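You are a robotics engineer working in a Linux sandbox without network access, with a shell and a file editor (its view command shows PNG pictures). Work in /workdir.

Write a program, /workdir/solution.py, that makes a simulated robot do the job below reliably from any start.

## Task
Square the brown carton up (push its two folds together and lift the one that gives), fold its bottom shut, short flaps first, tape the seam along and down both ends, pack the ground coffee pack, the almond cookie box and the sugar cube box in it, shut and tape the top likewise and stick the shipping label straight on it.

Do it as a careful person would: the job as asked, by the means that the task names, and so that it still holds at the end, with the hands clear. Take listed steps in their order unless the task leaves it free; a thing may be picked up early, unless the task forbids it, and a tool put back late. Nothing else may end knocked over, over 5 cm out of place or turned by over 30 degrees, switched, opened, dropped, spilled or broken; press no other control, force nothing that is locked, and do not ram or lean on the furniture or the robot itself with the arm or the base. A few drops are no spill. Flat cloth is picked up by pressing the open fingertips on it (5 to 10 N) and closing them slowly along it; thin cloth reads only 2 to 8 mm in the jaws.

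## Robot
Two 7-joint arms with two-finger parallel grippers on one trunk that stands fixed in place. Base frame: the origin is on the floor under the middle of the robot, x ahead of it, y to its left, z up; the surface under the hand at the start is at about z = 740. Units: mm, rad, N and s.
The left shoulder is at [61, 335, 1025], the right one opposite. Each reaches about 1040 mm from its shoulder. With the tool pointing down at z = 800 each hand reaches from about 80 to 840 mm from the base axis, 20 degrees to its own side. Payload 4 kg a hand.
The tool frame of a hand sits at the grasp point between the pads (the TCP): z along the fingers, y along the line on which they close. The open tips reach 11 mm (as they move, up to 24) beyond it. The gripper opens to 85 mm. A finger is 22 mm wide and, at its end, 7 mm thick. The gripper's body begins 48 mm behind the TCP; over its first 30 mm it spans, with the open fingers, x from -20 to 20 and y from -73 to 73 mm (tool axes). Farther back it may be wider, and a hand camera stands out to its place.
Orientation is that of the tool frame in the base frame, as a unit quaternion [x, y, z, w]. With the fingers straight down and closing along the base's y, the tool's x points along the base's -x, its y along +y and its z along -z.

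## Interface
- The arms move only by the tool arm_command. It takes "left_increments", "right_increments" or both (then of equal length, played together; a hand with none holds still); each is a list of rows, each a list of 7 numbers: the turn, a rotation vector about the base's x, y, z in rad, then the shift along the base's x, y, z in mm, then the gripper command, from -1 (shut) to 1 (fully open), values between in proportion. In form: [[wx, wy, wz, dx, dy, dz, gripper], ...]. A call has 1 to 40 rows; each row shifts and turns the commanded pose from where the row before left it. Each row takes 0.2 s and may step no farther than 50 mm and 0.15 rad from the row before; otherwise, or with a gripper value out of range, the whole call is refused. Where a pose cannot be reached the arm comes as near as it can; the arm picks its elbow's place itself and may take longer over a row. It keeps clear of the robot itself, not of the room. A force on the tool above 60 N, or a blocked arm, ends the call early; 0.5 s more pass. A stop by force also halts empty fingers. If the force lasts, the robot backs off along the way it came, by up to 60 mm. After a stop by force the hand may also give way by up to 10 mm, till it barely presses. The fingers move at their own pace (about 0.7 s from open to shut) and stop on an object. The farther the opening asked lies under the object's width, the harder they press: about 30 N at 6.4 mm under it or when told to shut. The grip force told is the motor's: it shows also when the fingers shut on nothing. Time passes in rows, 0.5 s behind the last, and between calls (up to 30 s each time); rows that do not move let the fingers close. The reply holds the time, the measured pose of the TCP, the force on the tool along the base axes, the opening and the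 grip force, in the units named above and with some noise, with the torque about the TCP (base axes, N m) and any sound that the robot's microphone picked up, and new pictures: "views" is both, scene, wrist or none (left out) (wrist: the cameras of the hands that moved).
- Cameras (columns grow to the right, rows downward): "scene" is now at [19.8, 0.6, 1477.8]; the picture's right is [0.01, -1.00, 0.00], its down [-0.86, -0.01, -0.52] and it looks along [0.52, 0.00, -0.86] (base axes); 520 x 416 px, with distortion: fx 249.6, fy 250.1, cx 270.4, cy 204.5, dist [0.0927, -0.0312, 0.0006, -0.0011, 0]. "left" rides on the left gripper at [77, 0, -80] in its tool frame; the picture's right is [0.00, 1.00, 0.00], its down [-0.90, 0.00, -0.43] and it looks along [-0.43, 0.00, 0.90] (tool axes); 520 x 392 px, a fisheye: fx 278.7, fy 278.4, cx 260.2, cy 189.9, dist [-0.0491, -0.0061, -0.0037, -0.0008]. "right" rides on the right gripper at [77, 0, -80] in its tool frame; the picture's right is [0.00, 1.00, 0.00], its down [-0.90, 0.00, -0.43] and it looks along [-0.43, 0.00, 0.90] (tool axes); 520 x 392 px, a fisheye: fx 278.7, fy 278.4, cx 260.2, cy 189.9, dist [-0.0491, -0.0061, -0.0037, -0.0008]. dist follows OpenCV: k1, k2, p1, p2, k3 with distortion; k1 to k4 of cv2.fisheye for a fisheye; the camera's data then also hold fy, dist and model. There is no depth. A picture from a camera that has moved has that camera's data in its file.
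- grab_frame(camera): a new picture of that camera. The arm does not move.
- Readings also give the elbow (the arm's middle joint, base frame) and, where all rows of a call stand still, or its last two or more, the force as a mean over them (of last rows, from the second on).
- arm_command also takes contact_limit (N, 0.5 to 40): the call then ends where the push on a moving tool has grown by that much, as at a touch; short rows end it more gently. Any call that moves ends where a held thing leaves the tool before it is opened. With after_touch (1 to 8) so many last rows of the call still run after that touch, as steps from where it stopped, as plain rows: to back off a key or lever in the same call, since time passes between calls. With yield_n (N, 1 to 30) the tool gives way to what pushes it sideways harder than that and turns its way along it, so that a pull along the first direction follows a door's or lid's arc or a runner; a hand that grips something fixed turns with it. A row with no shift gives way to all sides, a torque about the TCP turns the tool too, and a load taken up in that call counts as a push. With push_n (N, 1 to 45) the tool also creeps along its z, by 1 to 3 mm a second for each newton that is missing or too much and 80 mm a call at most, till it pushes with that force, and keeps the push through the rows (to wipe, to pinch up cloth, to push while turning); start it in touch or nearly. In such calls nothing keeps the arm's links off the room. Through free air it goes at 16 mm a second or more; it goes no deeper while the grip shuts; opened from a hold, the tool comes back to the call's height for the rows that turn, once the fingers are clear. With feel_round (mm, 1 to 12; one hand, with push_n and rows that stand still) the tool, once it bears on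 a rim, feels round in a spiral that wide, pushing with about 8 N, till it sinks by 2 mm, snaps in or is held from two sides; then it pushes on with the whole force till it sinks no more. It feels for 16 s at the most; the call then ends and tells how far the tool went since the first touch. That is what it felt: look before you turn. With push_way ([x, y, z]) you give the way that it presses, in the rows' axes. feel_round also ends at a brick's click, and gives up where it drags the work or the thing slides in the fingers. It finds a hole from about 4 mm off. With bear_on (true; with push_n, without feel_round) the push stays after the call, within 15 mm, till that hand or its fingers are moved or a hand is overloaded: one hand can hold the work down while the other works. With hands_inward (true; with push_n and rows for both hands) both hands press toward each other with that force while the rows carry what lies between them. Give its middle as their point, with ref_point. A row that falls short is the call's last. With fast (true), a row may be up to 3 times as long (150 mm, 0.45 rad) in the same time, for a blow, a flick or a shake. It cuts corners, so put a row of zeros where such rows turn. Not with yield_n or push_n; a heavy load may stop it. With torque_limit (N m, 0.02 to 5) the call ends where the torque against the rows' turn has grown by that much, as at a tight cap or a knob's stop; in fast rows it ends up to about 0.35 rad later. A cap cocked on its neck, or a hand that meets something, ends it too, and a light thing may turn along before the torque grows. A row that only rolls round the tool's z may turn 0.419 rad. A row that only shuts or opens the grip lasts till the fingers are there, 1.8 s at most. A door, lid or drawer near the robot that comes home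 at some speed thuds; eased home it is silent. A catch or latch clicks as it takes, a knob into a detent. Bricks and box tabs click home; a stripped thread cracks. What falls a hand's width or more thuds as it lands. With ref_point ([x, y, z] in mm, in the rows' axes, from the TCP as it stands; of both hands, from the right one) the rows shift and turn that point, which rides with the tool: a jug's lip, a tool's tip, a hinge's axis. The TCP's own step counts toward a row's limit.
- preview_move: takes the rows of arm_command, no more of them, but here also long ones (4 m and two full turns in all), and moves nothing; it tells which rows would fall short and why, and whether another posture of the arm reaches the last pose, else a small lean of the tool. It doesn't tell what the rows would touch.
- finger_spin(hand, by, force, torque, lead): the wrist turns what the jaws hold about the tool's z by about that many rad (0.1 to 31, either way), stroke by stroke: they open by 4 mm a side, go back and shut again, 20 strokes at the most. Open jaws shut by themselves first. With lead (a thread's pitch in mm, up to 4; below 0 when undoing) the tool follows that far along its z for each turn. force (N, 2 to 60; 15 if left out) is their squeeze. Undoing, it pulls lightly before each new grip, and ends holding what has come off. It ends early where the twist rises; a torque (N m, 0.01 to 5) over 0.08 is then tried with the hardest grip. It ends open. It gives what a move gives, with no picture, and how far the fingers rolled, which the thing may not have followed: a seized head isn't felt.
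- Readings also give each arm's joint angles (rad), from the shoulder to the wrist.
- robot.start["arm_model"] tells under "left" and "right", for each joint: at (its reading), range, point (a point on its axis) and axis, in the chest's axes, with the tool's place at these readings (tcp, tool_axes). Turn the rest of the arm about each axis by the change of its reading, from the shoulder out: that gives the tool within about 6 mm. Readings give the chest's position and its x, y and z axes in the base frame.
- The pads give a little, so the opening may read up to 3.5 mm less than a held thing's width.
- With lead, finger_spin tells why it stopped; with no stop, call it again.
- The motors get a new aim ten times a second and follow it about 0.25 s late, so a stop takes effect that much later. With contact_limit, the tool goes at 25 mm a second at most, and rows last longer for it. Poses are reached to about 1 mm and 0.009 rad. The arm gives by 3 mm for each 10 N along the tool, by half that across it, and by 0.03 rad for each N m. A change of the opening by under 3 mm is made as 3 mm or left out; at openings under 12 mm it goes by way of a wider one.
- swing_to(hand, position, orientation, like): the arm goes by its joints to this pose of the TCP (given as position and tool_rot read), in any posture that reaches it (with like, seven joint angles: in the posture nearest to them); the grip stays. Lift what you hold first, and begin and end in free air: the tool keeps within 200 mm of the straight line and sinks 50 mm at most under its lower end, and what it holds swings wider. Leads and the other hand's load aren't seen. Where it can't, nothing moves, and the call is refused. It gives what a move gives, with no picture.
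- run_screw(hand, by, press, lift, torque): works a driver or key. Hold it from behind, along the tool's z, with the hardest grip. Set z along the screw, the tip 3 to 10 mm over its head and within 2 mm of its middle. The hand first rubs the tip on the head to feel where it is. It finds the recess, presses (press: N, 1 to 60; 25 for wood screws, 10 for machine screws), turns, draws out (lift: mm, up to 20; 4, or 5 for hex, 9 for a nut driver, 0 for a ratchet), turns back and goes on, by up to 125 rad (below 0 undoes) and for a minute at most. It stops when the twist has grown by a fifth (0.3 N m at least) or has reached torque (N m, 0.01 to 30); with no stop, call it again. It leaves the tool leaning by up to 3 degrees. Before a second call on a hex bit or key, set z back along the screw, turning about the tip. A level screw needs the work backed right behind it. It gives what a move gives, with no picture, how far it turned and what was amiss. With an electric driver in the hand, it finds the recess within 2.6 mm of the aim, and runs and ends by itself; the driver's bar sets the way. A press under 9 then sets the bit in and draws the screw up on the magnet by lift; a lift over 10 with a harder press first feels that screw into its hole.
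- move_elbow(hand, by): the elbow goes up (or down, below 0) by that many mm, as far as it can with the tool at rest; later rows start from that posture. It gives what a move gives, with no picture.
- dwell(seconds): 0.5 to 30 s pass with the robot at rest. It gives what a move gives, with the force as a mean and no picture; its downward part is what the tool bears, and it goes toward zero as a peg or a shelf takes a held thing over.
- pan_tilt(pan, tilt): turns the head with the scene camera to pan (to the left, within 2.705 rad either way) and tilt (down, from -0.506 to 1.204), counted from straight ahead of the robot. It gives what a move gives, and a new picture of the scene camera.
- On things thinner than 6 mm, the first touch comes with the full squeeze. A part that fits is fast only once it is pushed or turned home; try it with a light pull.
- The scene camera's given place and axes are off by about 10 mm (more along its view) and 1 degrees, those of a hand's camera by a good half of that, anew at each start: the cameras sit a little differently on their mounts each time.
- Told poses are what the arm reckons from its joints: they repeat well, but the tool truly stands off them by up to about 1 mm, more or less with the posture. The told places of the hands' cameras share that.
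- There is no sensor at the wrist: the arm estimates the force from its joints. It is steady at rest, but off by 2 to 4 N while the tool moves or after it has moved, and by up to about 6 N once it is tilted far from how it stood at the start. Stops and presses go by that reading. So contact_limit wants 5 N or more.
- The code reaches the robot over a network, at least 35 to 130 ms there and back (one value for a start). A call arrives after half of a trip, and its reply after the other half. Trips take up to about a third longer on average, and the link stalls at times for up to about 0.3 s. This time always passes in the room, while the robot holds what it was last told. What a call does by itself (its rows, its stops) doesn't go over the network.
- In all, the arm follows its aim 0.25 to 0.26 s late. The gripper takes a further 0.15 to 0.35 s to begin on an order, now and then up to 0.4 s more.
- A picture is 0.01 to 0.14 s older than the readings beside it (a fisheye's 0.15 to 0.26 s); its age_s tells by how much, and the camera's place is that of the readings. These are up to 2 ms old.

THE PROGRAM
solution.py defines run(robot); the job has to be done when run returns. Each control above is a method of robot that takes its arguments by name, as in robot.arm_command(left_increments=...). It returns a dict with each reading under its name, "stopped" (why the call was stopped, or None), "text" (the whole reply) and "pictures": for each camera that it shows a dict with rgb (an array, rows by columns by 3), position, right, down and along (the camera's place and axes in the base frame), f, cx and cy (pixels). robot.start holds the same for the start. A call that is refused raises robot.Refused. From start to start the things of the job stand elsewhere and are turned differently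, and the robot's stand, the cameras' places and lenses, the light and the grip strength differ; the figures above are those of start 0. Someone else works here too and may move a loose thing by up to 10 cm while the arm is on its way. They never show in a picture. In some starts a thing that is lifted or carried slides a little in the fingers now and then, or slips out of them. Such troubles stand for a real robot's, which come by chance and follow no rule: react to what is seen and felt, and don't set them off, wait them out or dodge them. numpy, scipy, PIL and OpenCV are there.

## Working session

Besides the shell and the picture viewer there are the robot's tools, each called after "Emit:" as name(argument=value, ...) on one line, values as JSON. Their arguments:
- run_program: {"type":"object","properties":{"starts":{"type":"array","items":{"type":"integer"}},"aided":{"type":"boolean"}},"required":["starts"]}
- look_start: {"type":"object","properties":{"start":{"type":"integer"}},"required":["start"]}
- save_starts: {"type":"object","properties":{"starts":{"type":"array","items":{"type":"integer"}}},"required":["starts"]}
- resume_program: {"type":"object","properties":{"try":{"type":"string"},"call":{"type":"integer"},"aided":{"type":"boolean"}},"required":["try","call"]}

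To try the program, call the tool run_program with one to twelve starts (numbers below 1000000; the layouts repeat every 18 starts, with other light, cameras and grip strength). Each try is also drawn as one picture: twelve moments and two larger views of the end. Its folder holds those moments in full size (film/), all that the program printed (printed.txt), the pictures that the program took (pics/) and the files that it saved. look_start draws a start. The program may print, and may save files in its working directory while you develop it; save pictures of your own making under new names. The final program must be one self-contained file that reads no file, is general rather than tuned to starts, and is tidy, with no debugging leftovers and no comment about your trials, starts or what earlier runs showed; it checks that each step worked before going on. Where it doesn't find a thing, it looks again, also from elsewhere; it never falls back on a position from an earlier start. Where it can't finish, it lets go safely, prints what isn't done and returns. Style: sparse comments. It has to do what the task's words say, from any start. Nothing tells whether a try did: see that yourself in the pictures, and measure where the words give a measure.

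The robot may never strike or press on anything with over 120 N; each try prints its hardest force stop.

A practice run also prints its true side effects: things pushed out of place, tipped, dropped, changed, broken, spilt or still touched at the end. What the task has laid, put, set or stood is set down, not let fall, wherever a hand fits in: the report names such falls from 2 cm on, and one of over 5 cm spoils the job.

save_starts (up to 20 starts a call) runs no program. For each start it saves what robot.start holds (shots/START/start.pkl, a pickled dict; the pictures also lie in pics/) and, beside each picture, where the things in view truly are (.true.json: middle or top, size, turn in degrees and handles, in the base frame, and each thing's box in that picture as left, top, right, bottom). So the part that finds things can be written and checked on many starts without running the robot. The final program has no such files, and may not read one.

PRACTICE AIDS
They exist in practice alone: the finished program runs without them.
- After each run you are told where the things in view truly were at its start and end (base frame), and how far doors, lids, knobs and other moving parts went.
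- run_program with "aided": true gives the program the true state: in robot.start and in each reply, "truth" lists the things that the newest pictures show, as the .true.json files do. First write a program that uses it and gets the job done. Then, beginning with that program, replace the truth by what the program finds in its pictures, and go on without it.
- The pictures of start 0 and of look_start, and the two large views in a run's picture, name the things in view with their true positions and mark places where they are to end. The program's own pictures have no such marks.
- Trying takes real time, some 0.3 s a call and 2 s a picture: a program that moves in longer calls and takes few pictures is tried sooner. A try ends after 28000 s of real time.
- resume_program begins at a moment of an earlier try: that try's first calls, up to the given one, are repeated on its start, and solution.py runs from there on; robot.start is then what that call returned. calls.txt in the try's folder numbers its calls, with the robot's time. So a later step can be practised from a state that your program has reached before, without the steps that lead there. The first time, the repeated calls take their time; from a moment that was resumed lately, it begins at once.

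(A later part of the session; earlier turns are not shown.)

```bash
cd /workdir; cat src/42_looks.py src/44_eyes.py
```

```text
def halo(kind, size, z, middle=0, width=20):
    return kind, -0.5, block(middle - size[0] / 2 - width, middle + size[0] / 2 + width, -size[1] / 2 - width, size[1] / 2 + width, z, z)


def on_leaflet(weight, up, across, height, width):
    return "ink", weight, vec(*[(13 + 0.45 * t, b, 0.89 * t) for t in (up - height / 2, up + height / 2) for b in (across - width / 2, across + width / 2)])


def goods_looks(kind, a, b, c):
    body = block(-a / 2, a / 2, -b / 2, b / 2, 0, c)
    return [halo(kind, (a, b), c / 2), (kind, 0.5, body), (kind, 2, body[1::2]), (kind, 0.6, block(7 - a / 2, a / 2 - 7, 7 - b / 2, b / 2 - 7, c, c))]


COLOUR = dict(zip(GOODS, ("red", "yellow", "blue")))
LOOKS = {
    "flat carton": [halo("brown", (341, 241), 5, 70.5), ("brown", 1, block(-99, 240, -120.5, 120.5, 2, 10)),
                    *(("ink", 6, block(37, 42, 52 * s, 120 * s, 11, 11)) for s in (1, -1))],
    "tape gun": [("red", 1, block(-152, -26, -27.5, -6.5, 14, 44)), ("orange", 1, drum(36, 10, 54, 5, 53, 24)), ("red", 1, drum(36, 10, 37, 54, 54, 24))],
    "label": [halo("black", (110, 120), 15, 30), ("black", 1, block(-25, 85, -60, 60, 0, 18)), ("black", 1, block(-15, 39, -45, 45, 0, 72)),
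              ("any", 0, block(-15, 39, -45, 45, 75, 75)), ("white", 1, block(-50, 50, -29, 29, 75, 75))],
    "leaflet": [*(on_leaflet(-0.5, up, 0, 85, 410) for up in (47, 132, 217)), *(on_leaflet(1, 217, b, 55, 48) for b in (150, 50, -50, -150)),
                *(on_leaflet(1, 132, b, 50, 66) for b in (150, 50, -50)), *(on_leaflet(1, 47, b, 55, 85) for b in (100, -100))],
    **{name: goods_looks(COLOUR[name], *size) for name, size in GOODS.items()},
}
YAWS = {"flat carton": range(-150, 21, 10), "tape gun": range(0, 360, 10), "label": range(-72, 73, 8), "leaflet": range(-72, 73, 8),
        **{name: range(0, 180, 10) for name in GOODS}}


def tube_looks(lean=8):
    """The squared carton lying on a short wall; it leans to the left."""
    walls = block(-121, 121, -73, 73, 0, 208 * cosd(lean))
    return [halo("brown", (242, 146 + 208 * sind(lean)), 200), ("brown", 1, walls + np.outer(walls[:, 2] - 103, Y * sind(lean)))]


def open_looks(rim, far, near, splay, skew):
    """The open carton; its short flaps stand out by the angles far and near, its long ones by splay, give or take skew."""
    parts = [("brown", 1, block(-104, 104, -74, 74, rim - 60, rim - 2))]
    for out, angle in zip((X, -X, Y, -Y), (far, near, splay + skew, splay - skew)):
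        half, away, z = (68, 102, rim - 4) if out[0] else (99, 72, rim)
        axes = np.array([np.cross(Z, out), out * cosd(angle) - Z * sind(angle), Z * cosd(angle) + out * sind(angle)])
        parts.append(("brown", 1, block(-half, half, -2, 2, 0, 70) @ axes + out * away + Z * z))
    return parts


def open_shape(rim, short, splay, skew=0):
    """What a fit of the open carton needs if its flaps stand out by about those angles."""
    return lambda *angles: open_looks(rim, *angles), (short, 3 - short / 10), (short, 3 - short / 10), (splay, 3 + abs(splay) / 3), (skew, 3)


def shut_looks(top, taped):
    """The shut carton; its seam is a dark line or lies under tape."""
    seam = ("orange", 0.5, block(-104, 104, -24, 24, top, top)) if taped else ("ink", 8, block(-98, 98, -0.8, 0.8, top, top))
    return [halo("brown", (208, 148), top, 0, 12), ("any", 0, block(-108, 108, -78, 78, 0, top - 60)), ("brown", 1, block(-104, 104, -74, 74, top - 90, top)), seam]


def fallen_looks(lying, shut):
    """The carton with straight flaps; the table shows through it if it stands and isn't shut."""
    if lying and not shut:
        return tube_looks()
    (near, far), top = ((-55, 121), 208) if lying else ((-104, 104), 176 if shut else 242)
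    parts = [halo("brown", (far - near, 148), top, (far + near) / 2), ("brown", 1, block(near, far, -74, 74, 0, top))]
    return parts if shut else parts + [("any", 0, block(-104, 104, -74, 74, 0, 0)), ("brown", -2, block(-70, 70, -45, 45, 0, 0))]


def label_looks(z):
    return [halo("paper", (100, 58), z, 0, 10), ("paper", 1, block(-50, 50, -29, 29, z, z))]


def placed(parts, place, shear=0):
    return [(kind, weight, place.put(points + np.outer(points[:, 1], X * sind(shear)))) for kind, weight, points in parts]


def match(views, shape, start, steps, margin=30):
    """Refines the numbers in start till the parts shape(numbers) suit the views; gives them, the agreement (up to 1) and the score."""
    start, steps = np.asarray(start, float), np.asarray(steps, float)
    around = (np.vstack([points for _, _, points in shape(start)])[:, None] + margin * block(-1, 1, -1, 1, 0, 0)).reshape(-1, 3)

    def score(x, least=-1):
        parts = [part for part in shape(x) if part[1] >= least]
        return np.sum([sight.score(parts) for sight in sights], 0)
    x = start
    for coarse in (3, 1):
        sights = [Sight(view, around, coarse) for view in views]
        stiff = 3e-4 * score(start)[1]
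        x = climb(lambda x: score(x)[0] - stiff * (((x - start) / steps)**2).sum(), x, steps * coarse / 3)
    total, seen, whole = np.transpose([score(x), score(x, 0)])
    agreement, of_body = total / np.maximum(seen, 0.4 * whole / len(views) + 1)
    return x, min(agreement, 2 * of_body), total[0] / (whole[0] + 1)


def candidates(view, parts, centre, reach, yaws):
    """The few places around centre at which the parts, as seen from above, suit a view best."""
    grid = centre * (1, 1, 0) + Z * TABLE + np.moveaxis(np.mgrid[-reach - 250:reach + 251:5, -reach - 250:reach + 251:5, :1], 0, -1)[:, :, 0]
    plans = [view.sample(grid + Z * (points[:, 2].mean() + points[:, 2].max()) / 2, view.maps[kind]) * weight for kind, weight, points in parts]
    half, found = int(max(np.hypot(*points[:, :2].T).max() for _, _, points in parts) / 5) + 1, []
    for yaw in yaws:
        stencil = np.zeros((2 * half + 1,) * 2, np.uint8)
        for k, (_, _, points) in enumerate(parts):
            paint(stencil, (points @ rot(Z, yaw).T)[:, 1::-1] / 5 + half, k + 1)
        score = sum(cv2.filter2D(plan, -1, np.float32(stencil == k + 1), borderType=cv2.BORDER_CONSTANT) for k, plan in enumerate(plans))[50:-50, 50:-50]
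        i, j = np.unravel_index(score.argmax(), score.shape)
        found.append((-score[i, j], Place(*grid[50 + i, 50 + j, :2], yaw)))
    out = []
    for _, place in sorted(found, key=lambda f: f[0]):
        if all(norm(place.c - p.c) > 40 or abs(wrap(place.yaw - p.yaw)) > 35 for p in out):
            out.append(place)
    return out[:3]


def locate(views, parts, guesses):
    """The fits (agreement, place) of the parts near the guesses, the best first."""
    fits = [match(views, lambda x: placed(parts, Place(*x)), (*g.c[:2], g.yaw), (8, 8, 4)) for g in guesses]
    return [(agreement, Place(*x)) for x, agreement, _ in sorted(fits, key=lambda f: -f[2])]


def fit_carton(view, guess, looks, *free):
    """The carton's best fit (agreement, place); looks makes its parts from the free numbers, each given as (usual value, spread)."""
    values, spreads = np.reshape(free, (-1, 2)).T

    def fit(g):
        x, agreement, _ = match([view], lambda x: placed(looks(*x[4:]), Place(*x[:3]), x[3]), (*g.c[:2], g.yaw, 0, *values), (8, 8, 4, 2, *spreads), 50)
        dbg("      fit %.2f" % agreement, np.round(x))
        return agreement, Place(*x[:3])
    agreement, place = fit(guess)
    if agreement > 0.7:
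        return agreement, place
    others = map(fit, candidates(view, looks(*values), guess.c, 120, guess.yaw + np.arange(-30, 31, 10)))
    return max([(agreement, place), *((a - 0.05, p) for a, p in others)], key=lambda f: f[0])


def gun_in_hand(view):
    """How the gun sits in the hand, from the circles on its roll, and how sharp they are."""
    log = np.log(cv2.GaussianBlur(view.rgb.astype(np.float32), (0, 0), 0.8) + 6)
    circle = vec(*[(cosd(t), sind(t), 0) for t in range(0, 360, 5)])
    radii, heights = vec(14.1, 36.2, 38.7, 54.3)[:, None, None], vec(3.9, 0, 0, 0)[:, None, None]
    rings = (("red", 28, 1), ("red", 35, 1), ("orange", 41, 1), ("orange", 46, 1), ("orange", 52, 1), ("orange", 57, -0.5))

    def world(x, points):
        return view.tcp + (x[:3] + points @ Gun(droop=x[3]).R) @ view.tool.T

    def colours(x):
        return sum(view.sample(world(x, circle * r), view.maps[kind]).mean() * w for kind, r, w in rings)

    def sharpness(x, width):
        points = world(x, np.array([circle * (radii + w) + Z * heights for w in (-width, width)]))
        inside, outside = view.sample(points.reshape(2, -1, 3), log).reshape(2, 4, -1, 3)
        seen = view.sample(points.reshape(2, -1, 3), view.maps["any"]).min(0).reshape(4, -1) > 0.99
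        step = np.vstack([(outside - inside)[:3].sum(-1) * [[-1], [-1], [1]], np.abs(outside - inside)[3].sum(-1)])
        return float(((np.tanh(step / 0.7) * seen).sum(1) / np.maximum(seen.sum(1), 25)).mean())
    fits = []
    for droop in (2, 13, 24, 35):
        x = max(itertools.product(range(48, 105, 5), [-27], range(-40, 61, 5)), key=lambda x: colours(vec(*x, droop)))
        x = climb(lambda x: colours(vec(*x, droop)), x, (3, 2, 3), (1,))
        fits.append(climb(lambda x: sharpness(x, 1.2), (*x, droop), (2, 1.5, 2, 3)))
    x = max(fits, key=lambda x: sharpness(x, 1.2))
    x = climb(lambda x: sharpness(x, 0.5), x, (0.5, 0.5, 0.5, 1.5))
    return Gun(vec(36.3, 10, 25.5) - Gun(droop=x[3]).R @ x[:3], x[3]), sharpness(x, 0.8)


class Eyes:
    """Finds things in the cameras' pictures. Where a thing isn't seen, the answer is None."""

    def __init__(self, bot):
        self.bot = bot
        self.error, self.cast = {"scene": np.zeros(6)}, {}
        self.samples = {h: [View(bot.last["pictures"][h])] for h in HANDS}
        self.overview, self.rough = None, {}

    def grab(self, cam):
        reply = self.bot.robot.grab_frame(camera=cam)
        dbg_truth(reply, dbg_tag(), cam, self.bot)
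        return View(reply["pictures"][cam])

    def calibrate(self, h, view):
        """Learns from the first few pictures of the open hand how its camera sits and how it shows colours."""
        if len(self.samples[h]) < 5 and self.bot.width[h] > 84:
            self.samples[h].append(view)
            self.error[h] = mount_error(self.samples[h])
            self.cast[h] = colour_cast(self.samples[h])
            dbg("   mount", h, self.error[h], self.cast[h])

    def view(self, cam):
        view = self.grab(cam)
        if cam in HANDS:
            self.calibrate(cam, view)
        if cam not in self.cast:
            self.cast[cam] = colour_cast([view])
        return view.mounted(self.error[cam]).classify(self.cast[cam], self.bot.width.get(cam))

    def sightings(self, view, name):
        """Where on the table the head's camera seems to see a thing."""
        centre, reach = (vec(900, -200, 0), 350) if name == "leaflet" else (vec(720, -150, 0), 520)
        return [place for agreement, place in locate([view], LOOKS[name], candidates(view, LOOKS[name], centre, reach, YAWS[name])) if agreement > 0.3]

    def survey(self):
        for h in HANDS:
            self.view(h)
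        self.overview = self.view("scene")
        self.rough = {name: place for name in LOOKS for place in self.sightings(self.overview, name)[:1]}
        return dict(self.rough)

    def align(self, places):
        """Corrects the head's camera by the places that the hands' cameras found, and gives the leaflet's place as it then shows."""
        pairs = [(middle(n, self.rough[n]), middle(n, p)) for n, p in places.items() if n in self.rough and n != "leaflet"]
        rough, exact = np.moveaxis(vec(*pairs) + Z * 25, 1, 0)
        pixels = self.overview.project(rough)

        def misfit(error):
            return np.append((self.overview.mounted(error).project(exact) - pixels) / 0.7, error / (8, 8, 15, 1, 1, 1))
        self.error["scene"] = least_squares(misfit, np.zeros(6), loss="cauchy", f_scale=2).x
        dbg("   scene", self.error["scene"], "%.1f" % np.abs(misfit(self.error["scene"])[:-6]).max())
        return next(iter(self.sightings(self.overview.mounted(self.error["scene"]), "leaflet")), None)

    def cloth(self, points):
        """The share of the points on the table at which the head's camera saw the red of the napkin."""
        return float((self.overview.mounted(self.error["scene"]).sample(points, self.overview.maps["red"]) > 0).mean())

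    def search(self, name):
        """Yields the sightings of a thing as the head looks this way and that."""
        for pan, tilt in ((0, 1.03), (-0.5, 0.9), (0.5, 0.9), (0, 0.7)):
            self.bot.read(self.bot.robot.pan_tilt(pan=pan, tilt=tilt), HANDS)
            yield from self.sightings(self.view("scene"), name)[:2]

    def find(self, name, guess, cams):
        """The place of a thing that lies within a good hand's width of the guess."""
        views, parts = [self.view(cam) for cam in cams], LOOKS[name]
        agreement, place = locate(views, parts, [guess, *(c for view in views for c in candidates(view, parts, guess.c, 130, YAWS[name]))])[0]
        dbg_found(self.bot, name, place, agreement)
        if name in GOODS:
            place = place.moved(0, 0, 180 * round((guess.yaw - place.yaw) / 180))
        return place if agreement > (0.2 if name in GOODS else 0.45) else None

    def carton(self, cam, guess, looks, *free, least=0.45):
        """The carton's place; looks makes its parts from the free numbers, each given as (usual value, spread)."""
        view, (values, spreads) = self.view(cam), np.reshape(free, (-1, 2)).T

        def fit(g):
            return match([view], lambda x: placed(looks(*x[4:]), Place(*x[:3]), x[3]), (*g.c[:2], g.yaw, 0, *values), (8, 8, 4, 2, *spreads), 50)[:2]
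        x, agreement = fit(guess)
        if agreement < max(least, 0.65):
            others = map(fit, candidates(view, looks(*values), guess.c, 120, guess.yaw + np.arange(-30, 31, 10)))
            x, agreement = max([(x, agreement + 0.05), *others], key=lambda f: f[1])
        dbg_carton(self.bot, guess, x, agreement)
        return Place(*x[:3]) if agreement > least else None

    def fallen(self, guess, shut):
        """The place of the carton, its bottom shut or not, after a slip, and whether it lies on a short wall."""
        view, fits = self.view("right"), []
        for lying in (True, False):
            parts = fallen_looks(lying, shut)
            fits.append((*locate([view], parts, candidates(view, parts, guess.c, 160, guess.yaw + np.arange(-50, 51, 10)))[0], lying))
        dbg("   fallen", [("%.2f %.0f %.0f %.0f" % (a, *p.c[:2], p.yaw), lying) for a, p, lying in fits])
        agreement, place, lying = max(fits, key=lambda f: f[0])
        dbg_carton(self.bot, guess, (*place.c[:2], place.yaw), agreement)
        return (place, lying) if agreement > 0.65 else None

    def slip(self, h, name):
        """How far one of the goods has slid lengthwise in the hand (tool axes), and how much lower it hangs."""
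        view, size = self.view(h), GOODS[name]
        p, R, _ = grasp_pose(Place(0, 0, 0), size)
        centre = Z * size[2] / 2

        def shape(x):
            moved = [(kind, weight, (points - centre) @ rot(Y, x[3]).T + x[:3] + centre + Z * TABLE) for kind, weight, points in LOOKS[name][1:]]
            return [(kind, weight, view.tcp + (points - p) @ R @ view.tool.T) for kind, weight, points in moved]
        x, agreement, _ = match([view], shape, (0, 0, 0, 0), (8, 1, 3, 5))
        dbg_held(self.bot, h, name, x, agreement)
        return (x[0] * R[0], max(0, size[0] / 2 * abs(sind(x[3])) - x[2])) if agreement > 0.3 else None

    def packed(self, h, name, box):
        """Tells whether the colour of one of the goods shows inside the carton."""
        view = self.view(h)
        area = (view.sample(box.put(filled(-95, 95, -65, 65, 55, 4)), view.maps[COLOUR[name]]) > 0).mean() * 190 * 130
        dbg("   packed %s %.0f" % (name, area))
        return area > 1200

    def taped(self, box, top):
        """Tells whether tape, which has more colour than the card, lies all along the seam under the right hand's camera."""
        view = self.view("right")
        u, w, _ = view.hues()
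        on, *beside = (view.sample(box.put(np.linspace((-90, b, top), (90, b, top), 19)), u + w) for b in (0, -45, 45))
        dbg("   taped", np.percentile(on - np.mean(beside, 0), (0, 20, 50)))
        return np.percentile(on - np.mean(beside, 0), 20) > 0.12

    def label(self, guess, z):
        """The place of the label, which is about z over the table, under the right hand's camera."""
        agreement, place = locate([self.view("right")], label_looks(z), [guess])[0]
        dbg_found(self.bot, "label", place, agreement)
        return place if agreement > 0.5 and norm(place.c - guess.c) < 45 else None

    def gun(self):
        gun, sharpness = gun_in_hand(self.view("right"))
        dbg_gun(self.bot, gun, sharpness)
        return gun if sharpness > 0.55 else None
```

```bash
cd /workdir; cat src/00_base.py src/20_bot.py src/30_shapes.py
```

```text
"""Sets up a flat carton, tapes its bottom, packs three goods, tapes its top and labels it. Units: mm, degrees, N."""
import contextlib
import copy
import itertools
import math
import re

import cv2
import numpy as np
from scipy.optimize import least_squares, minimize
from scipy.spatial import ConvexHull
from scipy.spatial.transform import Rotation as Rot

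X, Y, Z = np.eye(3)
HANDS = ("left", "right")
SIDE, OTHER = {"left": 1, "right": -1}, {"left": "right", "right": "left"}
SHOULDER = {h: np.array([61.0, 335 * s, 1025]) for h, s in SIDE.items()}
TABLE, SAFE, STRETCH = 740.0, 1030.0, 732.0


class Trouble(Exception):
    """A step didn't work."""


class Slipped(Trouble):
    """The held thing left the hand."""


class Short(Trouble):
    """The arm fell short of a pose."""


def vec(*a):
    return np.array(a, float)


def norm(v):
    return float(np.linalg.norm(v))


def unit(v):
    return np.asarray(v, float) / norm(v)


def cosd(a):
    return math.cos(math.radians(a))


def sind(a):
    return math.sin(math.radians(a))


def wrap(a, period=360):
    return (a + period / 2) % period - period / 2


def rot(axis, deg):
    return Rot.from_rotvec(unit(axis) * math.radians(deg)).as_matrix()


def turn_between(a, b):
    return Rot.from_matrix(b @ a.T).as_rotvec()


class Place:
    """A pose on the table."""

    def __init__(self, x, y, yaw):
        c, s = cosd(yaw), sind(yaw)
        self.yaw, self.c, self.R = wrap(yaw), vec(x, y, TABLE), np.array([[c, -s, 0], [s, c, 0], [0, 0, 1]])
        self.e1, self.e2 = self.R[:, 0], self.R[:, 1]

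    def at(self, a, b, z=0):
        return self.c + self.R @ (a, b, z)

    def put(self, points):
        return self.c + np.asarray(points, float) @ self.R.T

    def local(self, points):
        return (np.asarray(points, float) - self.c) @ self.R

    def moved(self, a, b, turn=0):
        return Place(*self.at(a, b)[:2], self.yaw + turn)

    def near(self, other, most, turn):
        return norm(other.c - self.c) < most and abs(wrap(other.yaw - self.yaw)) < turn

    def toward(self, other, k):
        return Place(*(self.c + (other.c - self.c) * k)[:2], self.yaw + wrap(other.yaw - self.yaw) * k)


def tool(z, x):
    """Tool axes with the fingers along z and the camera's side towards x."""
    z = unit(z)
    x = unit(np.asarray(x, float) - z * np.dot(x, z))
    return np.column_stack([x, np.cross(z, x), z])


def tip(opening):
    """How far the fingertips reach beyond the TCP."""
    return math.sqrt(57.5**2 - (opening / 2 - 5.5)**2) - 33


def tips_at(R, point, opening, edge=0):
    """The pose (place, axes, opening) that has the fingertips' middle, or their edge along the tool's x, at point."""
    return np.asarray(point, float) - R @ (edge, 0, tip(opening)), R, opening


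def touching(R, point, n, opening):
    """The pose in which the fingertips, pushing along n, just touch the plane through point."""
    return tips_at(R, point - n * (11 * abs(R[:, 0] @ n) + (opening / 2 + 7) * abs(R[:, 1] @ n)), opening)


def within_reach(h, point, R):
    """The axes R of a hand that points down, leaned towards its shoulder as far as it must to reach point."""
    way = (point - SHOULDER[h]) * (1, 1, 0)
    most = math.sqrt(680**2 - (point[2] - 755)**2)
    return rot(np.cross(way, Z), np.clip((norm(way) - most) / 4.5, 0, 40)) @ R


def reaching(h, pose):
    return pose[0], within_reach(h, pose[0], pose[1]), pose[2]


def shifted(pose, d):
    return (pose[0] + d, *pose[1:])


def wrist(h, pose):
    """The wrist's place, seen from the shoulder."""
    return pose[0] - pose[1][:, 2] * 310 - SHOULDER[h]


def first_within(h, poses, least, most):
    """The first of the poses that has the wrist that far from the shoulder, else the last."""
    return next((pose for pose in poses if least < norm(wrist(h, pose)) < most), poses[-1])


def raised(h, pose, z):
    """The pose lifted to that height, and drawn towards the shoulder if the arm is too short for it."""
    if pose[0][2] >= z:
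        return pose
    pose = shifted(pose, Z * (z - pose[0][2]))
    way, up = wrist(h, pose) * (1, 1, 0), wrist(h, pose)[2]
    return shifted(pose, -unit(way) * max(0, norm(way) - math.sqrt(720**2 - up**2)))


FORWARD = tool(-Z, X)


def roll_of(h, R):
    """How a hand is rolled: 0 with its camera ahead, 90 with it outward, -180 with it towards the robot."""
    axis = np.cross(R[:, 2], -Z)
    x = R[:, 0] if norm(axis) < 1e-6 else rot(axis, math.degrees(math.atan2(norm(axis), -R[2, 2]))) @ R[:, 0]
    return wrap(SIDE[h] * math.degrees(math.atan2(x[1], x[0])) + 40) - 40


def rolled(h, roll):
    return rot(Z, SIDE[h] * roll) @ FORWARD


class Bot:
    """Moves the hands along paths of poses (place, axes, opening) and keeps the last readings."""

    def __init__(self, robot):
        self.robot = robot
        self.arm = {h: Arm(robot.start, h) for h in HANDS}
        self.p, self.R, self.q, self.force, self.width, self.aim = {}, {}, {}, {}, {}, {}
        self.heard = ""
        self.read(robot.start)
        self.grip = dict(self.width)

    def read(self, reply, loaded=()):
        """The hands in loaded keep their commanded pose, which a load may bend them away from."""
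        self.last = reply
        self.heard += str(reply.get("heard", ""))
        for h in HANDS:
            self.p[h], self.R[h] = vec(*reply[h + "_position"]), Rot.from_quat(reply[h + "_tool_rot"]).as_matrix()
            self.q[h], self.width[h] = vec(*reply[h + "_joint angles"]), reply[h + "_grip_width"]
            self.force[h] = vec(*reply.get(h + "_mean force", reply[h + "_wrist_force"]))
            if h not in loaded:
                self.aim[h] = (self.p[h], self.R[h])

    def pose(self, h):
        return (*self.aim[h], self.grip[h])

    def give(self):
        """How far the thing between the hands holds them apart, beyond what was commanded."""
        return norm(self.p["left"] - self.p["right"]) - norm(self.aim["left"][0] - self.aim["right"][0])

    def rows(self, paths, step, turn):
        """The pose of each row, the hands passing their paths' poses at the same time."""
        out = {h: [self.pose(h)] for h in paths}
        for k in range(max(map(len, paths.values()))):
            legs = {}
            for h, path in paths.items():
                (p, R, _), (p1, R1, opening) = out[h][-1], path[min(k, len(path) - 1)]
                legs[h] = (p, R, p1 - p, turn_between(R, R1), opening)
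            n = math.ceil(max(max(norm(d) / step, norm(a) / turn, 0.5) for _, _, d, a, _ in legs.values()))
            for h, (p, R, d, a, opening) in legs.items():
                out[h] += [(p + d * i / n, cv2.Rodrigues(a * i / n)[0] @ R, opening) for i in range(1, n + 1)]
        return {h: v[1:] for h, v in out.items()}

    def play(self, paths, step=49.0, turn=0.149, settle=0, touch=None, carrying=False, strict=True):
        """Plays the paths together. With touch (N), tells whether they ended early on a touch."""
        todo = {h: v + v[-1:] * settle for h, v in self.rows(paths, step, turn).items()}
        while any(todo.values()):
            args = {"contact_limit": touch} if touch else {}
            for h, v in todo.items():
                args[h + "_increments"] = [[*map(float, turn_between(a[1], b[1])), *map(float, b[0] - a[0]), float(np.clip(b[2] / 42.5 - 1, -1, 1))]
                                           for a, b in zip([self.aim[h]] + v, v[:40])]
            reply = self.robot.arm_command(**args)
            stop, short = reply["stopped"] or "", "out of reach" in reply["text"]
            row = re.search(r"row (\d+)", stop)
            n = min(int(row[1]) if row else 40, len(v))
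            for h, v in todo.items():
                self.aim[h], self.grip[h] = v[n - 1][:2], v[n - 1][2]
            self.read(reply, () if stop else [h for h in HANDS if not (short and h in todo)])
            dbg_call(self)
            if "left the tool" in stop:
                if carrying is True or carrying and carrying + " hand" in stop:
                    raise Slipped("the held thing slipped out")
            elif "changed by" in stop:
                return True
            elif stop:
                raise Trouble("a hand ran into something")
            elif short and strict and any(norm(self.p[h] - v[n - 1][0]) > 12 or norm(turn_between(self.R[h], v[n - 1][1])) > 0.12 for h, v in todo.items()):
                raise Short("a pose is out of reach")
            todo = self.rows({h: v[n - 1:] for h, v in todo.items()}, 49.9, 0.1499) if stop or short and n < len(v) else {h: v[n:] for h, v in todo.items()}
        return False

    def go(self, h, *poses, **how):
        return self.play({h: poses}, **how)

    def both(self, path, **how):
        return self.play({h: path(h) for h in HANDS}, **how)

    def shift(self, h, d, **how):
        return self.go(h, shifted(self.pose(h), d), **how)

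    def jaws(self, h, opening, settle=4):
        self.go(h, (*self.aim[h], opening), settle=settle)
        return self.width[h]

    def route(self, h, path, height, wide):
        """A way through the free air to a path, nearer to the shoulder or farther from it if need be, and the ease of both."""
        up, over = raised(h, self.pose(h), height), raised(h, path[0], height)
        a, b = roll_of(h, up[1]), roll_of(h, over[1])
        half = cv2.Rodrigues(turn_between(up[1], over[1]) / 2)[0] @ up[1] if abs(a - b) < 100 else rolled(h, (a + b) / 2)
        mid = (up[0] + over[0]) / 2 + Y * SIDE[h] * wide * (abs(a - b) > 60)
        ways = []
        for pull in (0, 80, -80, 160, -160):
            way = [up, (mid + unit((SHOULDER[h] - mid) * (1, 1, 0)) * pull, half, over[2]), over]
            ways.append((self.arm[h].follow(self.q[h], way + list(path)), way))
            if ways[-1][0] >= 0.15:
                break
        return max(ways, key=lambda w: w[0])

    def swing(self, h, pose, q):
        """Goes to a pose by the joints, by way of a place near the shoulder if the straight way is refused; tells whether it got there."""
        def to(p, R, like):
            try:
                self.read(self.robot.swing_to(hand=h, position=p.tolist(), orientation=Rot.from_matrix(R).as_quat().tolist(), like=like.tolist()), [OTHER[h]])
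                dbg_call(self)
                return True
            except self.robot.Refused:
                dbg("   REFUSED")
                return False
        there = self.arm[h].inverse(*pose[:2], q, 80)[0]
        if to(*pose[:2], there):
            return True
        near = vec(430, SIDE[h] * max(330, SIDE[h] * self.p[OTHER[h]][1] + 280), SAFE + 70)
        ways = [(np.abs(way - there).max(), R, way) for R in (FORWARD, rolled(h, -60)) for way in self.arm[h].postures(near, R)]
        return to(near, *min(ways, key=lambda w: w[0])[1:]) and to(*pose[:2], there)

    def travel(self, paths, height=SAFE, again=False, **how):
        """Brings each hand through the free air to the first pose of its path, in a posture that suits the whole path."""
        routes, swings, high = {}, {}, max(SAFE, height) + 60
        for h, path in paths.items():
            now, routes[h] = self.route(h, path, height, 60 * (len(paths) > 1))
            now *= 0.3 if self.q[h][5] < 0 < now and not how.get("carrying") else 1
            if now < (0.06 if how.get("carrying") else 0.15) or again:
                up, _, over = routes[h]
                ease, q = self.arm[h].best([over, *path], self.q[h])
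                dbg("   posture", h, "%.2f -> %.2f" % (now, ease), q)
                if ease > (-1 if again else now + 0.03):
                    if again or self.arm[h].follow(self.q[h], routes[h]) < 0.05 or q[5] * self.q[h][5] < 0:
                        routes[h], over = [raised(h, up, high)], raised(h, over, high)
                    swings[h] = (over, q)
        try:
            if swings:
                self.play({h: routes[h][:1] for h in paths}, **{**how, "strict": False})
                for h in sorted(paths, key=lambda h: -norm(paths[h][0][0] - self.p[OTHER[h]])):
                    if routes[h][1:]:
                        self.go(h, *routes[h][1:], **how)
                    if h in swings and not self.swing(h, *swings[h]):
                        self.go(h, *self.route(h, paths[h], height, 0)[1], **how)
            self.play({h: ([] if swings else routes[h]) + [paths[h][0]] for h in paths}, **how)
        except Short:
            dbg("   SHORT in travel")
            if again:
                raise
            self.travel(paths, height, True, **how)
        self.aim.update({h: (self.p[h], self.R[h]) for h in paths})

    def wait(self, seconds):
        self.read(self.robot.dwell(seconds=seconds), HANDS)


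def block(a0, a1, b0, b1, z0, z1):
    return vec(*itertools.product((a0, a1), (b0, b1), (z0, z1)))


def drum(a, b, r, z0, z1, n=16):
    return vec(*[(a + r * cosd(t), b + r * sind(t), z) for t in np.arange(n) * 360 / n for z in (z0, z1)])


GOODS = {"ground coffee pack": (115, 58, 40), "almond cookie box": (110, 52, 38), "sugar cube box": (85, 55, 30)}
BULK = {
    "flat carton": [block(-100, 241, -121, 121, 0, 10)],
    "tape gun": [drum(33, 10, 56, 0, 58, 8), block(60, 154, -63, -15, 0, 58), block(-153, -20, -29, -5, 0, 50)],
    "label": [block(-25, 86, -60, 60, 0, 77), block(-51, 0, -30, 30, 70, 77)],
    "leaflet": [np.vstack([block(0, 193, -210, 210, 0, 25), block(180, 193, -210, 210, 0, 265)])],
    "open carton": [np.vstack([block(-104, 104, -74, 74, 0, 178), block(-104, 104, -128, 128, 150, 165)])],
    **{name: [block(-a / 2, a / 2, -b / 2, b / 2, 0, c)] for name, (a, b, c) in GOODS.items()},
}


def middle(name, place):
    return place.at(70 * (name == "flat carton"), 0)


def outline(a0, a1, b0, b1, z, spacing=25):
    a, b = (np.linspace(lo, hi, int((hi - lo) / spacing) + 2) for lo, hi in ((a0, a1), (b0, b1)))
    return vec(*[(i, j, z) for i in a for j in (b0, b1)], *[(i, j, z) for j in b[1:-1] for i in (a0, a1)])


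def filled(a0, a1, b0, b1, z, spacing=25):
    a, b = (np.linspace(lo, hi, int((hi - lo) / spacing) + 2) for lo, hi in ((a0, a1), (b0, b1)))
    return vec(*itertools.product(a, b, [z]))


def footprint(size, z=12):
    return filled(-size[0] / 2, size[0] / 2, -size[1] / 2, size[1] / 2, z)


def hand_points(pose):
    """Points on the hand's hull: fingers, knuckles, camera and wrist."""
    p, R, opening = pose
    w = opening / 2
    cuts = ((0, -11, 11, w + 7), (30, -11, 11, w + 12), (35, -20, 20, w + 17), (60, -20, 20, min(73, w + 40)), (95, -20, 20, min(73, w + 61)),
            (105, -58, 97, 22), (145, -58, 97, 22), (145, -45, 45, 45), (215, -45, 45, 45), (285, -45, 45, 45))
    points = np.vstack([outline(x0, x1, -y, y, tip(opening) - back, 45) for back, x0, x1, y in cuts])
    return p + points @ R.T


class Room:
    """The things on the table, as obstacles."""

    def __init__(self, places):
        self.planes = [ConvexHull(place.put(part)).equations for name, place in places.items() for part in BULK[name]]

    def gap(self, points):
        """The least distance of each set of points (the last but one axis) from the things."""
        return np.min([(points @ e[:, :3].T + e[:, 3]).max(-1).min(-1) for e in self.planes], 0)


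def ground(places):
    """A function for how deep points lie within the part of the table that the things show to be there."""
    feet = [place.put(block(-60, 200, -50, 50, 0, 0) if name == "flat carton" else np.vstack(BULK[name])) for name, place in places.items()]
    e = ConvexHull(np.vstack(feet)[:, :2]).equations
    return lambda points: -(points[..., :2] @ e[:, :2].T + e[:, 2]).max(-1)
```

```bash
cd /workdir; cat src/40_cam.py src/50_paths.py
```

```text
LENS, LENS_AXES = vec(77, 0, -80), tool((-0.43, 0, 0.9027), Y)


def climb(score, x, steps, sizes=(1, 0.3)):
    """Where the score is greatest near x."""
    x = np.asarray(x, float)
    for size in sizes:
        simplex = x + size * np.vstack([0 * x, np.diag(steps)])
        x = minimize(lambda v: -score(v), x, method="Nelder-Mead", options={"initial_simplex": simplex, "xatol": 0.1, "fatol": np.inf}).x
    return x


def paint(canvas, uv, value=1):
    cv2.fillConvexPoly(canvas, cv2.convexHull(np.round(np.clip(uv, -3e4, 3e4) * 16).astype(np.int32)), value, cv2.LINE_8, 4)


class View:
    """A picture with the camera that took it."""

    def __init__(self, pic):
        self.rgb = np.asarray(pic["rgb"])
        self.eye = vec(*pic["position"])
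        self.axes = Rot.from_matrix(np.column_stack([pic["right"], pic["down"], pic["along"]])).as_matrix()
        self.f, self.c = vec(pic["f"], pic.get("fy", pic["f"])), vec(pic["cx"], pic["cy"])
        self.k, self.fisheye = np.append(pic.get("dist", []), np.zeros(5)), pic.get("model") == "fisheye"
        self.tool = self.axes @ LENS_AXES.T
        self.tcp = self.eye - self.tool @ LENS
        self.maps = {}

    def mounted(self, error):
        """The view with its camera shifted (mm) and turned about the fingertips (degrees), both in its own axes."""
        view, pivot = copy.copy(self), (vec(0, 0, 8) - LENS) @ LENS_AXES
        view.axes = self.axes @ cv2.Rodrigues(np.radians(error[3:]))[0]
        view.eye = self.eye + self.axes @ (error[:3] + pivot) - view.axes @ pivot
        return view

    def project(self, points):
        x, y, z = np.moveaxis((points - self.eye) @ self.axes, -1, 0)
        k = self.k
        if self.fisheye:
            r = np.maximum(np.hypot(x, y), 1e-9)
            t = np.minimum(np.arctan2(r, z), 1.5)
            s = t * (1 + t**2 * (k[0] + t**2 * (k[1] + t**2 * (k[2] + t**2 * k[3])))) / r
            return np.stack([x * s, y * s], -1) * self.f + self.c
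        x, y = x / np.maximum(z, 1e-3), y / np.maximum(z, 1e-3)
        r = np.minimum(x * x + y * y, 2.6)
        s = 1 + r * (k[0] + r * (k[1] + r * k[4]))
        return np.stack([x * s + 2 * k[2] * x * y + k[3] * (r + 2 * x * x), y * s + k[2] * (r + 2 * y * y) + 2 * k[3] * x * y], -1) * self.f + self.c

    def sample(self, points, image):
        uv = np.atleast_2d(self.project(points).astype(np.float32).T).T
        return cv2.remap(image, uv[..., 0], uv[..., 1], cv2.INTER_LINEAR).reshape(points.shape[:-1] + image.shape[2:])

    def hues(self, cast=(0, 0)):
        """Red over green, green over blue and the brightness, as logarithms; a channel that is saturated counts as the brightest."""
        log = np.log(cv2.GaussianBlur(self.rgb.astype(np.float32), (0, 0), 0.7) + 6)
        balanced = log + np.float32([-cast[0], 0, cast[1]])
        light = balanced.max(2, keepdims=True)
        r, g, b = (balanced + (light - balanced) * np.clip((log - 5.49) / 0.06, 0, 1)).transpose(2, 0, 1)
        return r - g, g - b, np.minimum(light[..., 0] + 0.06, log.max(2))

    def classify(self, cast, opening=None):
        """Maps that tell from -1 to 1 whether a pixel is of a kind; they are 0 where the hand's own fingers are."""
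        u, w, light = self.hues(cast)
        least, chroma = np.minimum.reduce, np.hypot(u, w)
        ink = cv2.morphologyEx(light, cv2.MORPH_BLACKHAT, np.ones((21, 21), np.uint8))
        maps = {"red": (u - 1.2 * np.abs(w) - 0.12) / 0.1, "yellow": least([w - 1.7 * u - 0.1, w - np.interp(light, (4.7, 5.3), (0.62, 0.27))]) / 0.1, "blue": (-u - w - 0.22) / 0.12,
                "orange": least([(u + w - 0.66) / 0.1, (w - 0.7 * u) / 0.08, (3 * u - w) / 0.08]),
                "brown": least([(u - 0.095) / 0.04, (w - 0.11) / 0.06, (w - 0.6 * u) / 0.05, (2.6 * u - w) / 0.05]),
                "black": least([(4.6 - light) / 0.25, (0.3 - chroma) / 0.1]), "white": least([(light - 5.1) / 0.2, (0.18 - chroma) / 0.06]),
                "paper": least([(light + ink - 4.75) / 0.2, (0.21 - chroma) / 0.06]), "ink": (ink - 0.3) / 0.2, "any": 1 + 0 * u}
        for kind in ("red", "yellow", "blue"):
            maps[kind] = np.maximum(maps[kind], np.clip((light - 5.25) / 0.2, 0, 0.7) - 1)
        seen = np.ones(u.shape, np.float32)
        if self.fisheye:
            seen[np.hypot(*(np.indices(u.shape).T - self.c[::-1]).T) > 262] = 0
            for part in finger_parts(opening):
                paint(seen, self.project(self.tcp + part @ self.tool.T), 0)
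        self.maps = {kind: np.clip(m, -1, 1) * seen for kind, m in maps.items()}
        return self


def colour_cast(views):
    """The hue in which a camera shows the steel table, which is the coldest large surface in the work area."""
    table = Place(0, 0, 0).put(filled(380, 850, -450, 100, 0, 6))
    samples = np.vstack([view.sample(table, np.dstack(view.hues())) for view in views])
    hues = samples[(samples[:, 2] > 4.4) & (samples[:, 2] < 5.48), :2]
    if len(hues) < 50:
        return vec(0.06, 0.09)
    grey = hues.sum(1) <= np.percentile(hues.sum(1), 35)
    for _ in range(3):
        grey = (np.abs(hues - np.median(hues[grey], 0)) < (0.11, 0.13)).all(1)
    return np.median(hues[grey], 0)


def finger_parts(opening):
    w, z = opening / 2, tip(opening)
    pad = np.vstack([block(-13, 11, w - 0.7, w + 8, z - 42, z - 1), block(-10, 8, w, w + 14, z - 42, z - 5)])
    link = np.vstack([block(-15, 15, w + 2, w + 36, z - 52, z - 41), block(-17, 17, 0, min(72, w + 60), -75, -68)])
    return [part * (1, s, 1) for part in (pad, link) for s in (1, -1)]


def mount_error(views):
    """How a hand's camera sits off its told place, from the outline of the open fingertips."""
    view, bright = views[0], np.max([v.rgb.max(2) for v in views], 0).astype(np.float32)
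    edges = (((10, 44.5, 8.8), (10, 49, 8.8), Z), ((10, 50.3, 7), (10, 50.3, 2), Y), ((6, 42.1, 9), (-8, 42.4, 9), -Y), ((-12, 43.5, 5), (-12, 43.4, -16), -Y))
    rim = np.vstack([np.linspace(a, b, 10) * (1, s, 1) for a, b, _ in edges for s in (1, -1)]) @ view.tool.T + view.tcp
    out = np.repeat([n * (1, s, 1) for _, _, n in edges for s in (1, -1)], 10, 0) @ view.tool.T

    def error(x):
        return vec(*x[:3], 0, 0, x[3])

    def contrast(x, width):
        outside, inside = view.mounted(error(x)).sample(np.array([rim + out * width, rim - out * width]), bright)
        return float(np.tanh((outside - inside) / 120).mean())
    x = max(itertools.product(*[range(-18, 19, 3)] * 3, [0]), key=lambda x: contrast(x, 2.5))
    for width in (2, 1, 0.5):
        x = climb(lambda x: contrast(x, width), x, (1.5, 1.5, 1.5, 0.7))
    return error(x)


class Sight:
    """A view's maps around some points, redrawn as a plain pinhole picture, in which convex parts can be tried."""

    def __init__(self, view, points, coarse=1):
        self.eye, self.axes = view.eye, tool(points.mean(0) - view.eye, view.axes[:, 0])
        self.f, self.corner = view.f[0] / coarse, 0
        uv = np.clip(self.project(points), -1.6 * self.f, 1.6 * self.f)
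        self.corner, self.size = uv.min(0), np.ptp(uv, axis=0).astype(int) + 2
        pixels = (np.indices(self.size).T + self.corner) / self.f
        rays = self.eye + np.dstack([pixels, np.ones(self.size[::-1])]) @ self.axes.T
        uv = view.project(rays).astype(np.float32)
        self.maps = {kind: cv2.remap(cv2.blur(m, (coarse | 1,) * 2), uv, None, cv2.INTER_LINEAR) for kind, m in view.maps.items()}

    def project(self, points):
        q = (points - self.eye) @ self.axes
        return q[:, :2] / np.maximum(q[:, 2:], 1) * self.f - self.corner

    def score(self, parts):
        """How well the parts (kind, weight, points), the later before the earlier, agree with the picture; their area in view; their whole area."""
        shapes = [self.project(points) for _, _, points in parts]
        uv = np.vstack(shapes)
        (a, b), (c, d) = np.clip(uv.min(0), 0, self.size - 1).astype(int), np.clip(uv.max(0) + 2, 1, self.size).astype(int)
        canvas = np.zeros((d - b, c - a), np.uint8)
        for k, uv in enumerate(shapes):
            paint(canvas, uv - (a, b), k + 1)
        sums = np.zeros(3)
        for k, (kind, weight, _) in enumerate(parts):
            own = canvas == k + 1
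            sums += weight * self.maps[kind][b:d, a:c][own].sum(), abs(weight) * self.maps["any"][b:d, a:c][own].sum(), abs(weight) * own.sum()
        return sums


STAND_HOLD, FLIP_HOLD = ((52, 0), 35, 1), ((0, 18), 45, 2)
MIDDLE = {0: 55, 90: 104, 180: 121}
RIM_UP, RIM_DOWN, FLOOR, SHOVE, SPLAY = 106, 172, 8, 165, 60


def press_pose(h, flat, turn, z):
    """Shut fingertips over the flat carton, the two hands side by side on a line turned against its length."""
    line = flat.moved(70, 0, turn)
    point = line.at(-90 * SIDE[h], 0, z)
    return touching(within_reach(h, point * (1, 1, 0) + Z * 860, tool(-Z, line.e2)), point, -Z, 0)


def lifter_axes(flat, angle):
    return rot(flat.e2, -np.interp(angle, (40, 85), (0, 20))) @ tool(-Z, flat.e1)


def lifter_pose(flat, angle, reach=193, back=0):
    """The left fingertips at the rim of the front wall, which stands at that angle on its hinge."""
    return tips_at(lifter_axes(flat, angle), flat.at(100 - back - reach * cosd(angle), 0, 3.2 + reach * sind(angle)), 50, 11)


def blocker_pose(flat, lean, gap, back=0):
    """The right fingertips behind the right fold; at the least lean their edge is level with its crease."""
    R = tool(-Z * cosd(lean) - flat.e1 * sind(lean), -flat.e1)
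    return tips_at(R, flat.at(240 - back + gap, 0, 2.3 + 22 * sind(lean)), 50, 11)


def opening_paths(flat):
    """Both hands from the folds to where the front wall stands upright; the carton slides to the left meanwhile."""
    left, right = [], []
    for a in (0, 3, 6, 10, *range(15, 90, 5), 89):
        k = np.clip((a - 25) / 55, 0, 1)
        left.append(lifter_pose(flat, a, np.interp(a, (70, 89), (193, 195.5)), SHOVE * k))
        right.append(blocker_pose(flat, 17 + 29 * k, -5 + 7 * k, SHOVE * k))
    for a, gap in ((94, 6), (99, 14), (103, 26), (105, 45)):
        left.append(lifter_pose(flat, a, 195.5 + (a - 89) * 0.3, SHOVE))
        right.append(blocker_pose(flat, 46, gap, SHOVE))
    right += [shifted(right[-1], flat.e1 * a + Z * z) for a, z in ((35, 30), (75, 130), (85, 225))]
    return {"left": left + left[-1:] * 3, "right": right}


def bending_pose(flat, angle, lift=0):
    """The right fingertips on the top wall of the tube, close to its left fold."""
    along = np.interp(angle, (105, 114, 122, 129), (121, 128, 128, 120)) - SHOVE - 200 * cosd(angle)
    return tips_at(tool(-Z - flat.e1 * 1.6, -flat.e1), flat.at(along, 0, 6.5 + lift + 200 * sind(angle)), 50, -11)


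def clamp_pose(h, box, z, roll, gap, hold, most, firm):
    """A hand flat on a long wall. The carton's middle is z over the table; roll is 0 upright, 90 lying, 180 bottom up.
    hold is the hands' place across the carton and towards its top, most how steeply they come down on it when it stands."""
    inward, up, slope = -SIDE[h] * box.e2, Z * cosd(roll) + box.e1 * sind(roll), most * cosd(roll)
    grip = box.at(0, 0, z) + np.cross(up, box.e2) * hold[0] + up * hold[1]
    edge = math.copysign(11, slope)
    gap *= max(firm, 1 + 3 * sind(slope)**2) if gap < 0 else 1
    return tips_at(tool(inward * cosd(slope) - up * sind(slope), up), grip + up * edge - inward * (74 + gap), 60, edge)


def standing_path(h, tube, roll, spot, gap):
    path = [clamp_pose(h, tube, z, roll, gap, *STAND_HOLD) for z in (MIDDLE[roll], 210)]
    return path + [clamp_pose(h, tube.toward(spot, k * k), 210, roll + (180 - roll) * k, gap, *STAND_HOLD) for k in np.linspace(0, 1, 13)[1:]]


def flipping_path(h, box, roll, spot, gap):
    """The carton is turned over in the air before the robot, where both wrists have room."""
    air = Place(450, -130, 3)
    path = [clamp_pose(h, box, z, roll, gap, *FLIP_HOLD) for z in (MIDDLE[roll], 215)]
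    for k in np.linspace(0, 1, 25)[1:]:
        there = min(1, 3.5 * k, 3.5 * (1 - k))
        path.append(clamp_pose(h, (box if k < 0.5 else spot).toward(air, there), 215 + 30 * there, roll - roll * k, gap, *FLIP_HOLD))
    return path


def moving_path(h, box, spot, gap):
    return [clamp_pose(h, box.toward(spot, k), MIDDLE[0] + lift, 0, gap, *FLIP_HOLD) for k, lift in ((0, 0), (0, 12), (0.5, 12))]


class Flap:
    """A hand's poses on a flap that it bends by some angle from upright, away from out. The hand leans to its own side."""

    def __init__(self, h, box, hinge, out, opening, reaches, leans):
        self.side, self.across, self.hinge, self.out, self.opening, self.reaches, self.leans = SIDE[h], box.e2, hinge, out, opening, reaches, leans

    def pose(self, angle, lift=0):
        R = tool(-Z - self.across * self.side * np.interp(angle, (-45, 15), self.leans), -self.across)
        n, along = -Z * sind(angle) - self.out * cosd(angle), Z * cosd(angle) - self.out * sind(angle)
        return touching(R, self.hinge + along * np.interp(angle, (-10, 40), self.reaches) - n * (4 + lift), n, self.opening)

    def approach(self, splay):
        """The way to the outer face of a flap that stands out by up to splay."""
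        pose = self.pose(-splay, 18 - splay / 6)
        return [shifted(pose, self.out * splay * 0.45 + Z * 70), shifted(pose, self.out * splay * 0.45), pose]


def short_flaps(box, rim):
    return {h: Flap(h, box, box.at(-100 * s, -8 * s, rim - 4), -box.e1 * s, 0, (46, 46), (0.38, 0.38)) for h, s in SIDE.items()}


def long_flaps(box, rim):
    return {h: Flap(h, box, box.at(0, 70 * s, rim), box.e2 * s, 60, (62, 44), (0.75, 1.2)) for h, s in SIDE.items()}


def spread_flaps(box, rim):
    return {h: Flap(h, box, box.at(0, 74 * s, rim), -box.e2 * s, 30, (48, 48), (0.4, 0.4)) for h, s in SIDE.items()}


def holding_pose(box, rim, lift):
    """The open right hand along the carton, one finger on each short flap."""
    return tips_at(tool(-Z, -box.e2), box.at(0, -38, rim - 24 + lift), 85)


def span_pose(box, rim):
    """The open left hand across the seam, one finger on each long flap."""
    leaned = [tool(box.e1 * slope - Z, -box.e1) for slope in np.linspace(0, 0.25, 6)]
    return first_within("left", [touching(R, box.at(-50, 0, rim + 4), -Z, 85) for R in leaned], 0, 712)


def span_approach(box, rim):
    span = span_pose(box, rim)
    return [reaching("left", (span[0] + Z * 85 + box.e2 * 40, tool(-Z, -box.e1 - box.e2), 85)), reaching("left", shifted(span, Z * 55))]


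def side_pose(box, rim):
    """The left hand on the left rim of the shut carton, clear of the seam."""
    return tips_at(tool(-Z - box.e2 * 0.9, -box.e2), box.at(0, 60, rim + 11), 85)


ROLLER, ROLLER_END, TAIL = vec(141, -50, 0), 113.5, 46
GUN_GRIP, FAR_LEAN, NEAR_LEAN = vec(-43, -17, 1), -12, -56


class Gun:
    """The tape gun as the right hand holds it: the TCP's place and axes in the gun's frame."""

    def __init__(self, p=GUN_GRIP, droop=0):
        self.p, self.droop, self.R = p, droop, rot(Y, -droop) @ FORWARD

    def pose(self, box, a, z, lean, b=0):
        """The hand's pose with the roller at that place of the carton; lean 0 is nose down, below 0 nose ahead."""
        nose, back = -Z * cosd(lean) - box.e1 * sind(lean), box.e1 * cosd(lean) - Z * sind(lean)
        A = np.column_stack([nose, back, np.cross(nose, back)])
        return box.at(a, b, z) + A @ (self.p - ROLLER), A @ self.R, 0

    def slewed(self, pose):
        """The pose, turned about the roller by the few degrees that may be needed to keep the wrist off the shoulder."""
        roller = self.roller(*pose[:2])
        turns = [rot(Z, a) for a in np.linspace(0, 5, 21)]
        return first_within("right", [(roller + turn @ (pose[0] - roller), turn @ pose[1], 0) for turn in turns], 250, math.inf)

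    def roller(self, p, R):
        return p + R @ self.R.T @ (ROLLER - self.p)

    def course(self, box, top, lean):
        """The outline of the whole run, from beside the far wall to the cut."""
        marks = ((135, top + 70, -25, -100), (140, top + 20, -25), (140, top - TAIL, lean), (112, top - TAIL, lean), (112, top + 8, lean),
                 (0, top + 8, lean), (-117, top, NEAR_LEAN), (-110, top - TAIL, NEAR_LEAN), (-110, top - TAIL, -38), (-135, top - TAIL, -38), (-135, top - 30, -30, -120))
        return [self.pose(box, *m) for m in marks]


def label_poses(label, goal, top):
    """The left hand, its fingers dipping a little, beside the label's free end, on it, and holding it just over the goal."""
    d = rot(Z, -72) @ X
    R, corner = tool(d, np.cross(Z, d)), -39 * X - 12 * d
    on = tips_at(label.R @ R @ rot(X, 8), label.put(corner + Z * 75), 30)
    return shifted(on, label.R @ d * -44), on, tips_at(goal.R @ R @ rot(X, 15), goal.put(corner + Z * (top + 10)), 0)


def dipped(pose, lift, angle):
    """A level hand's pose, lifted and with its fingers turned down."""
    return pose[0] + Z * lift, pose[1] @ rot(X, angle), pose[2]


def label_path(label, box):
    beside, on, lay = label_poses(label, box.moved(0, 38), RIM_UP + 4)
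    return [dipped(beside, 145, 27), dipped(beside, 50, 6), beside, on, dipped(on, 125, 27), dipped(lay, 80, 20), lay, shifted(lay, -box.e1 * 40)]


def overlook_pose(box, top):
    """The right hand with its camera straight over the carton."""
    R = tool(-Z + box.e1 * 0.2, box.e1)
    return box.at(25, 0, top + 235) - R @ LENS, R, 85


def peering_pose(h, point, height):
    """A hand at that height that points at a thing, leaning away from its shoulder as far as it must."""
    way = unit((point - SHOULDER[h]) * (1, 1, 0))
    return first_within(h, [(point + (Z - way * slope) * (height - point[2]), tool(way * slope - Z, X), 85) for slope in np.linspace(0, 1.2, 13)], 0, 690)


def grasp_pose(place, size, lift=0):
    """A hand on one of the goods, leaning so that its camera and its back stand out equally far."""
    R = tool(-Z + place.e1 * 0.17, place.e1)
    return (*tips_at(R, place.at(3, 0, size[2] - 22 + lift), size[1])[:2], size[1] + 18)


def drag_pose(R, place, size, lift):
    """Shut fingertips over one of the goods; all but the last bit of their way down runs along the fingers."""
    return touching(R, place.at(0, 0, size[2] + lift) + R[:, 2] * (1, 1, 0) / R[2, 2] * np.clip(lift - 15, 0, 100), -Z, 0)


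def stow_pose(box, size, along, level):
    """A hand with one of the goods in the carton, leaning away from the nearer end."""
    place = box.moved(along, 0, -90)
    p, R, opening = grasp_pose(place, size)
    lean, middle = rot(box.e2, -along / 3), place.at(0, 0, size[2] / 2)
    return middle + lean @ (p - middle) + Z * (level + size[1] / 2 * sind(abs(along) / 3)), lean @ R, opening
```

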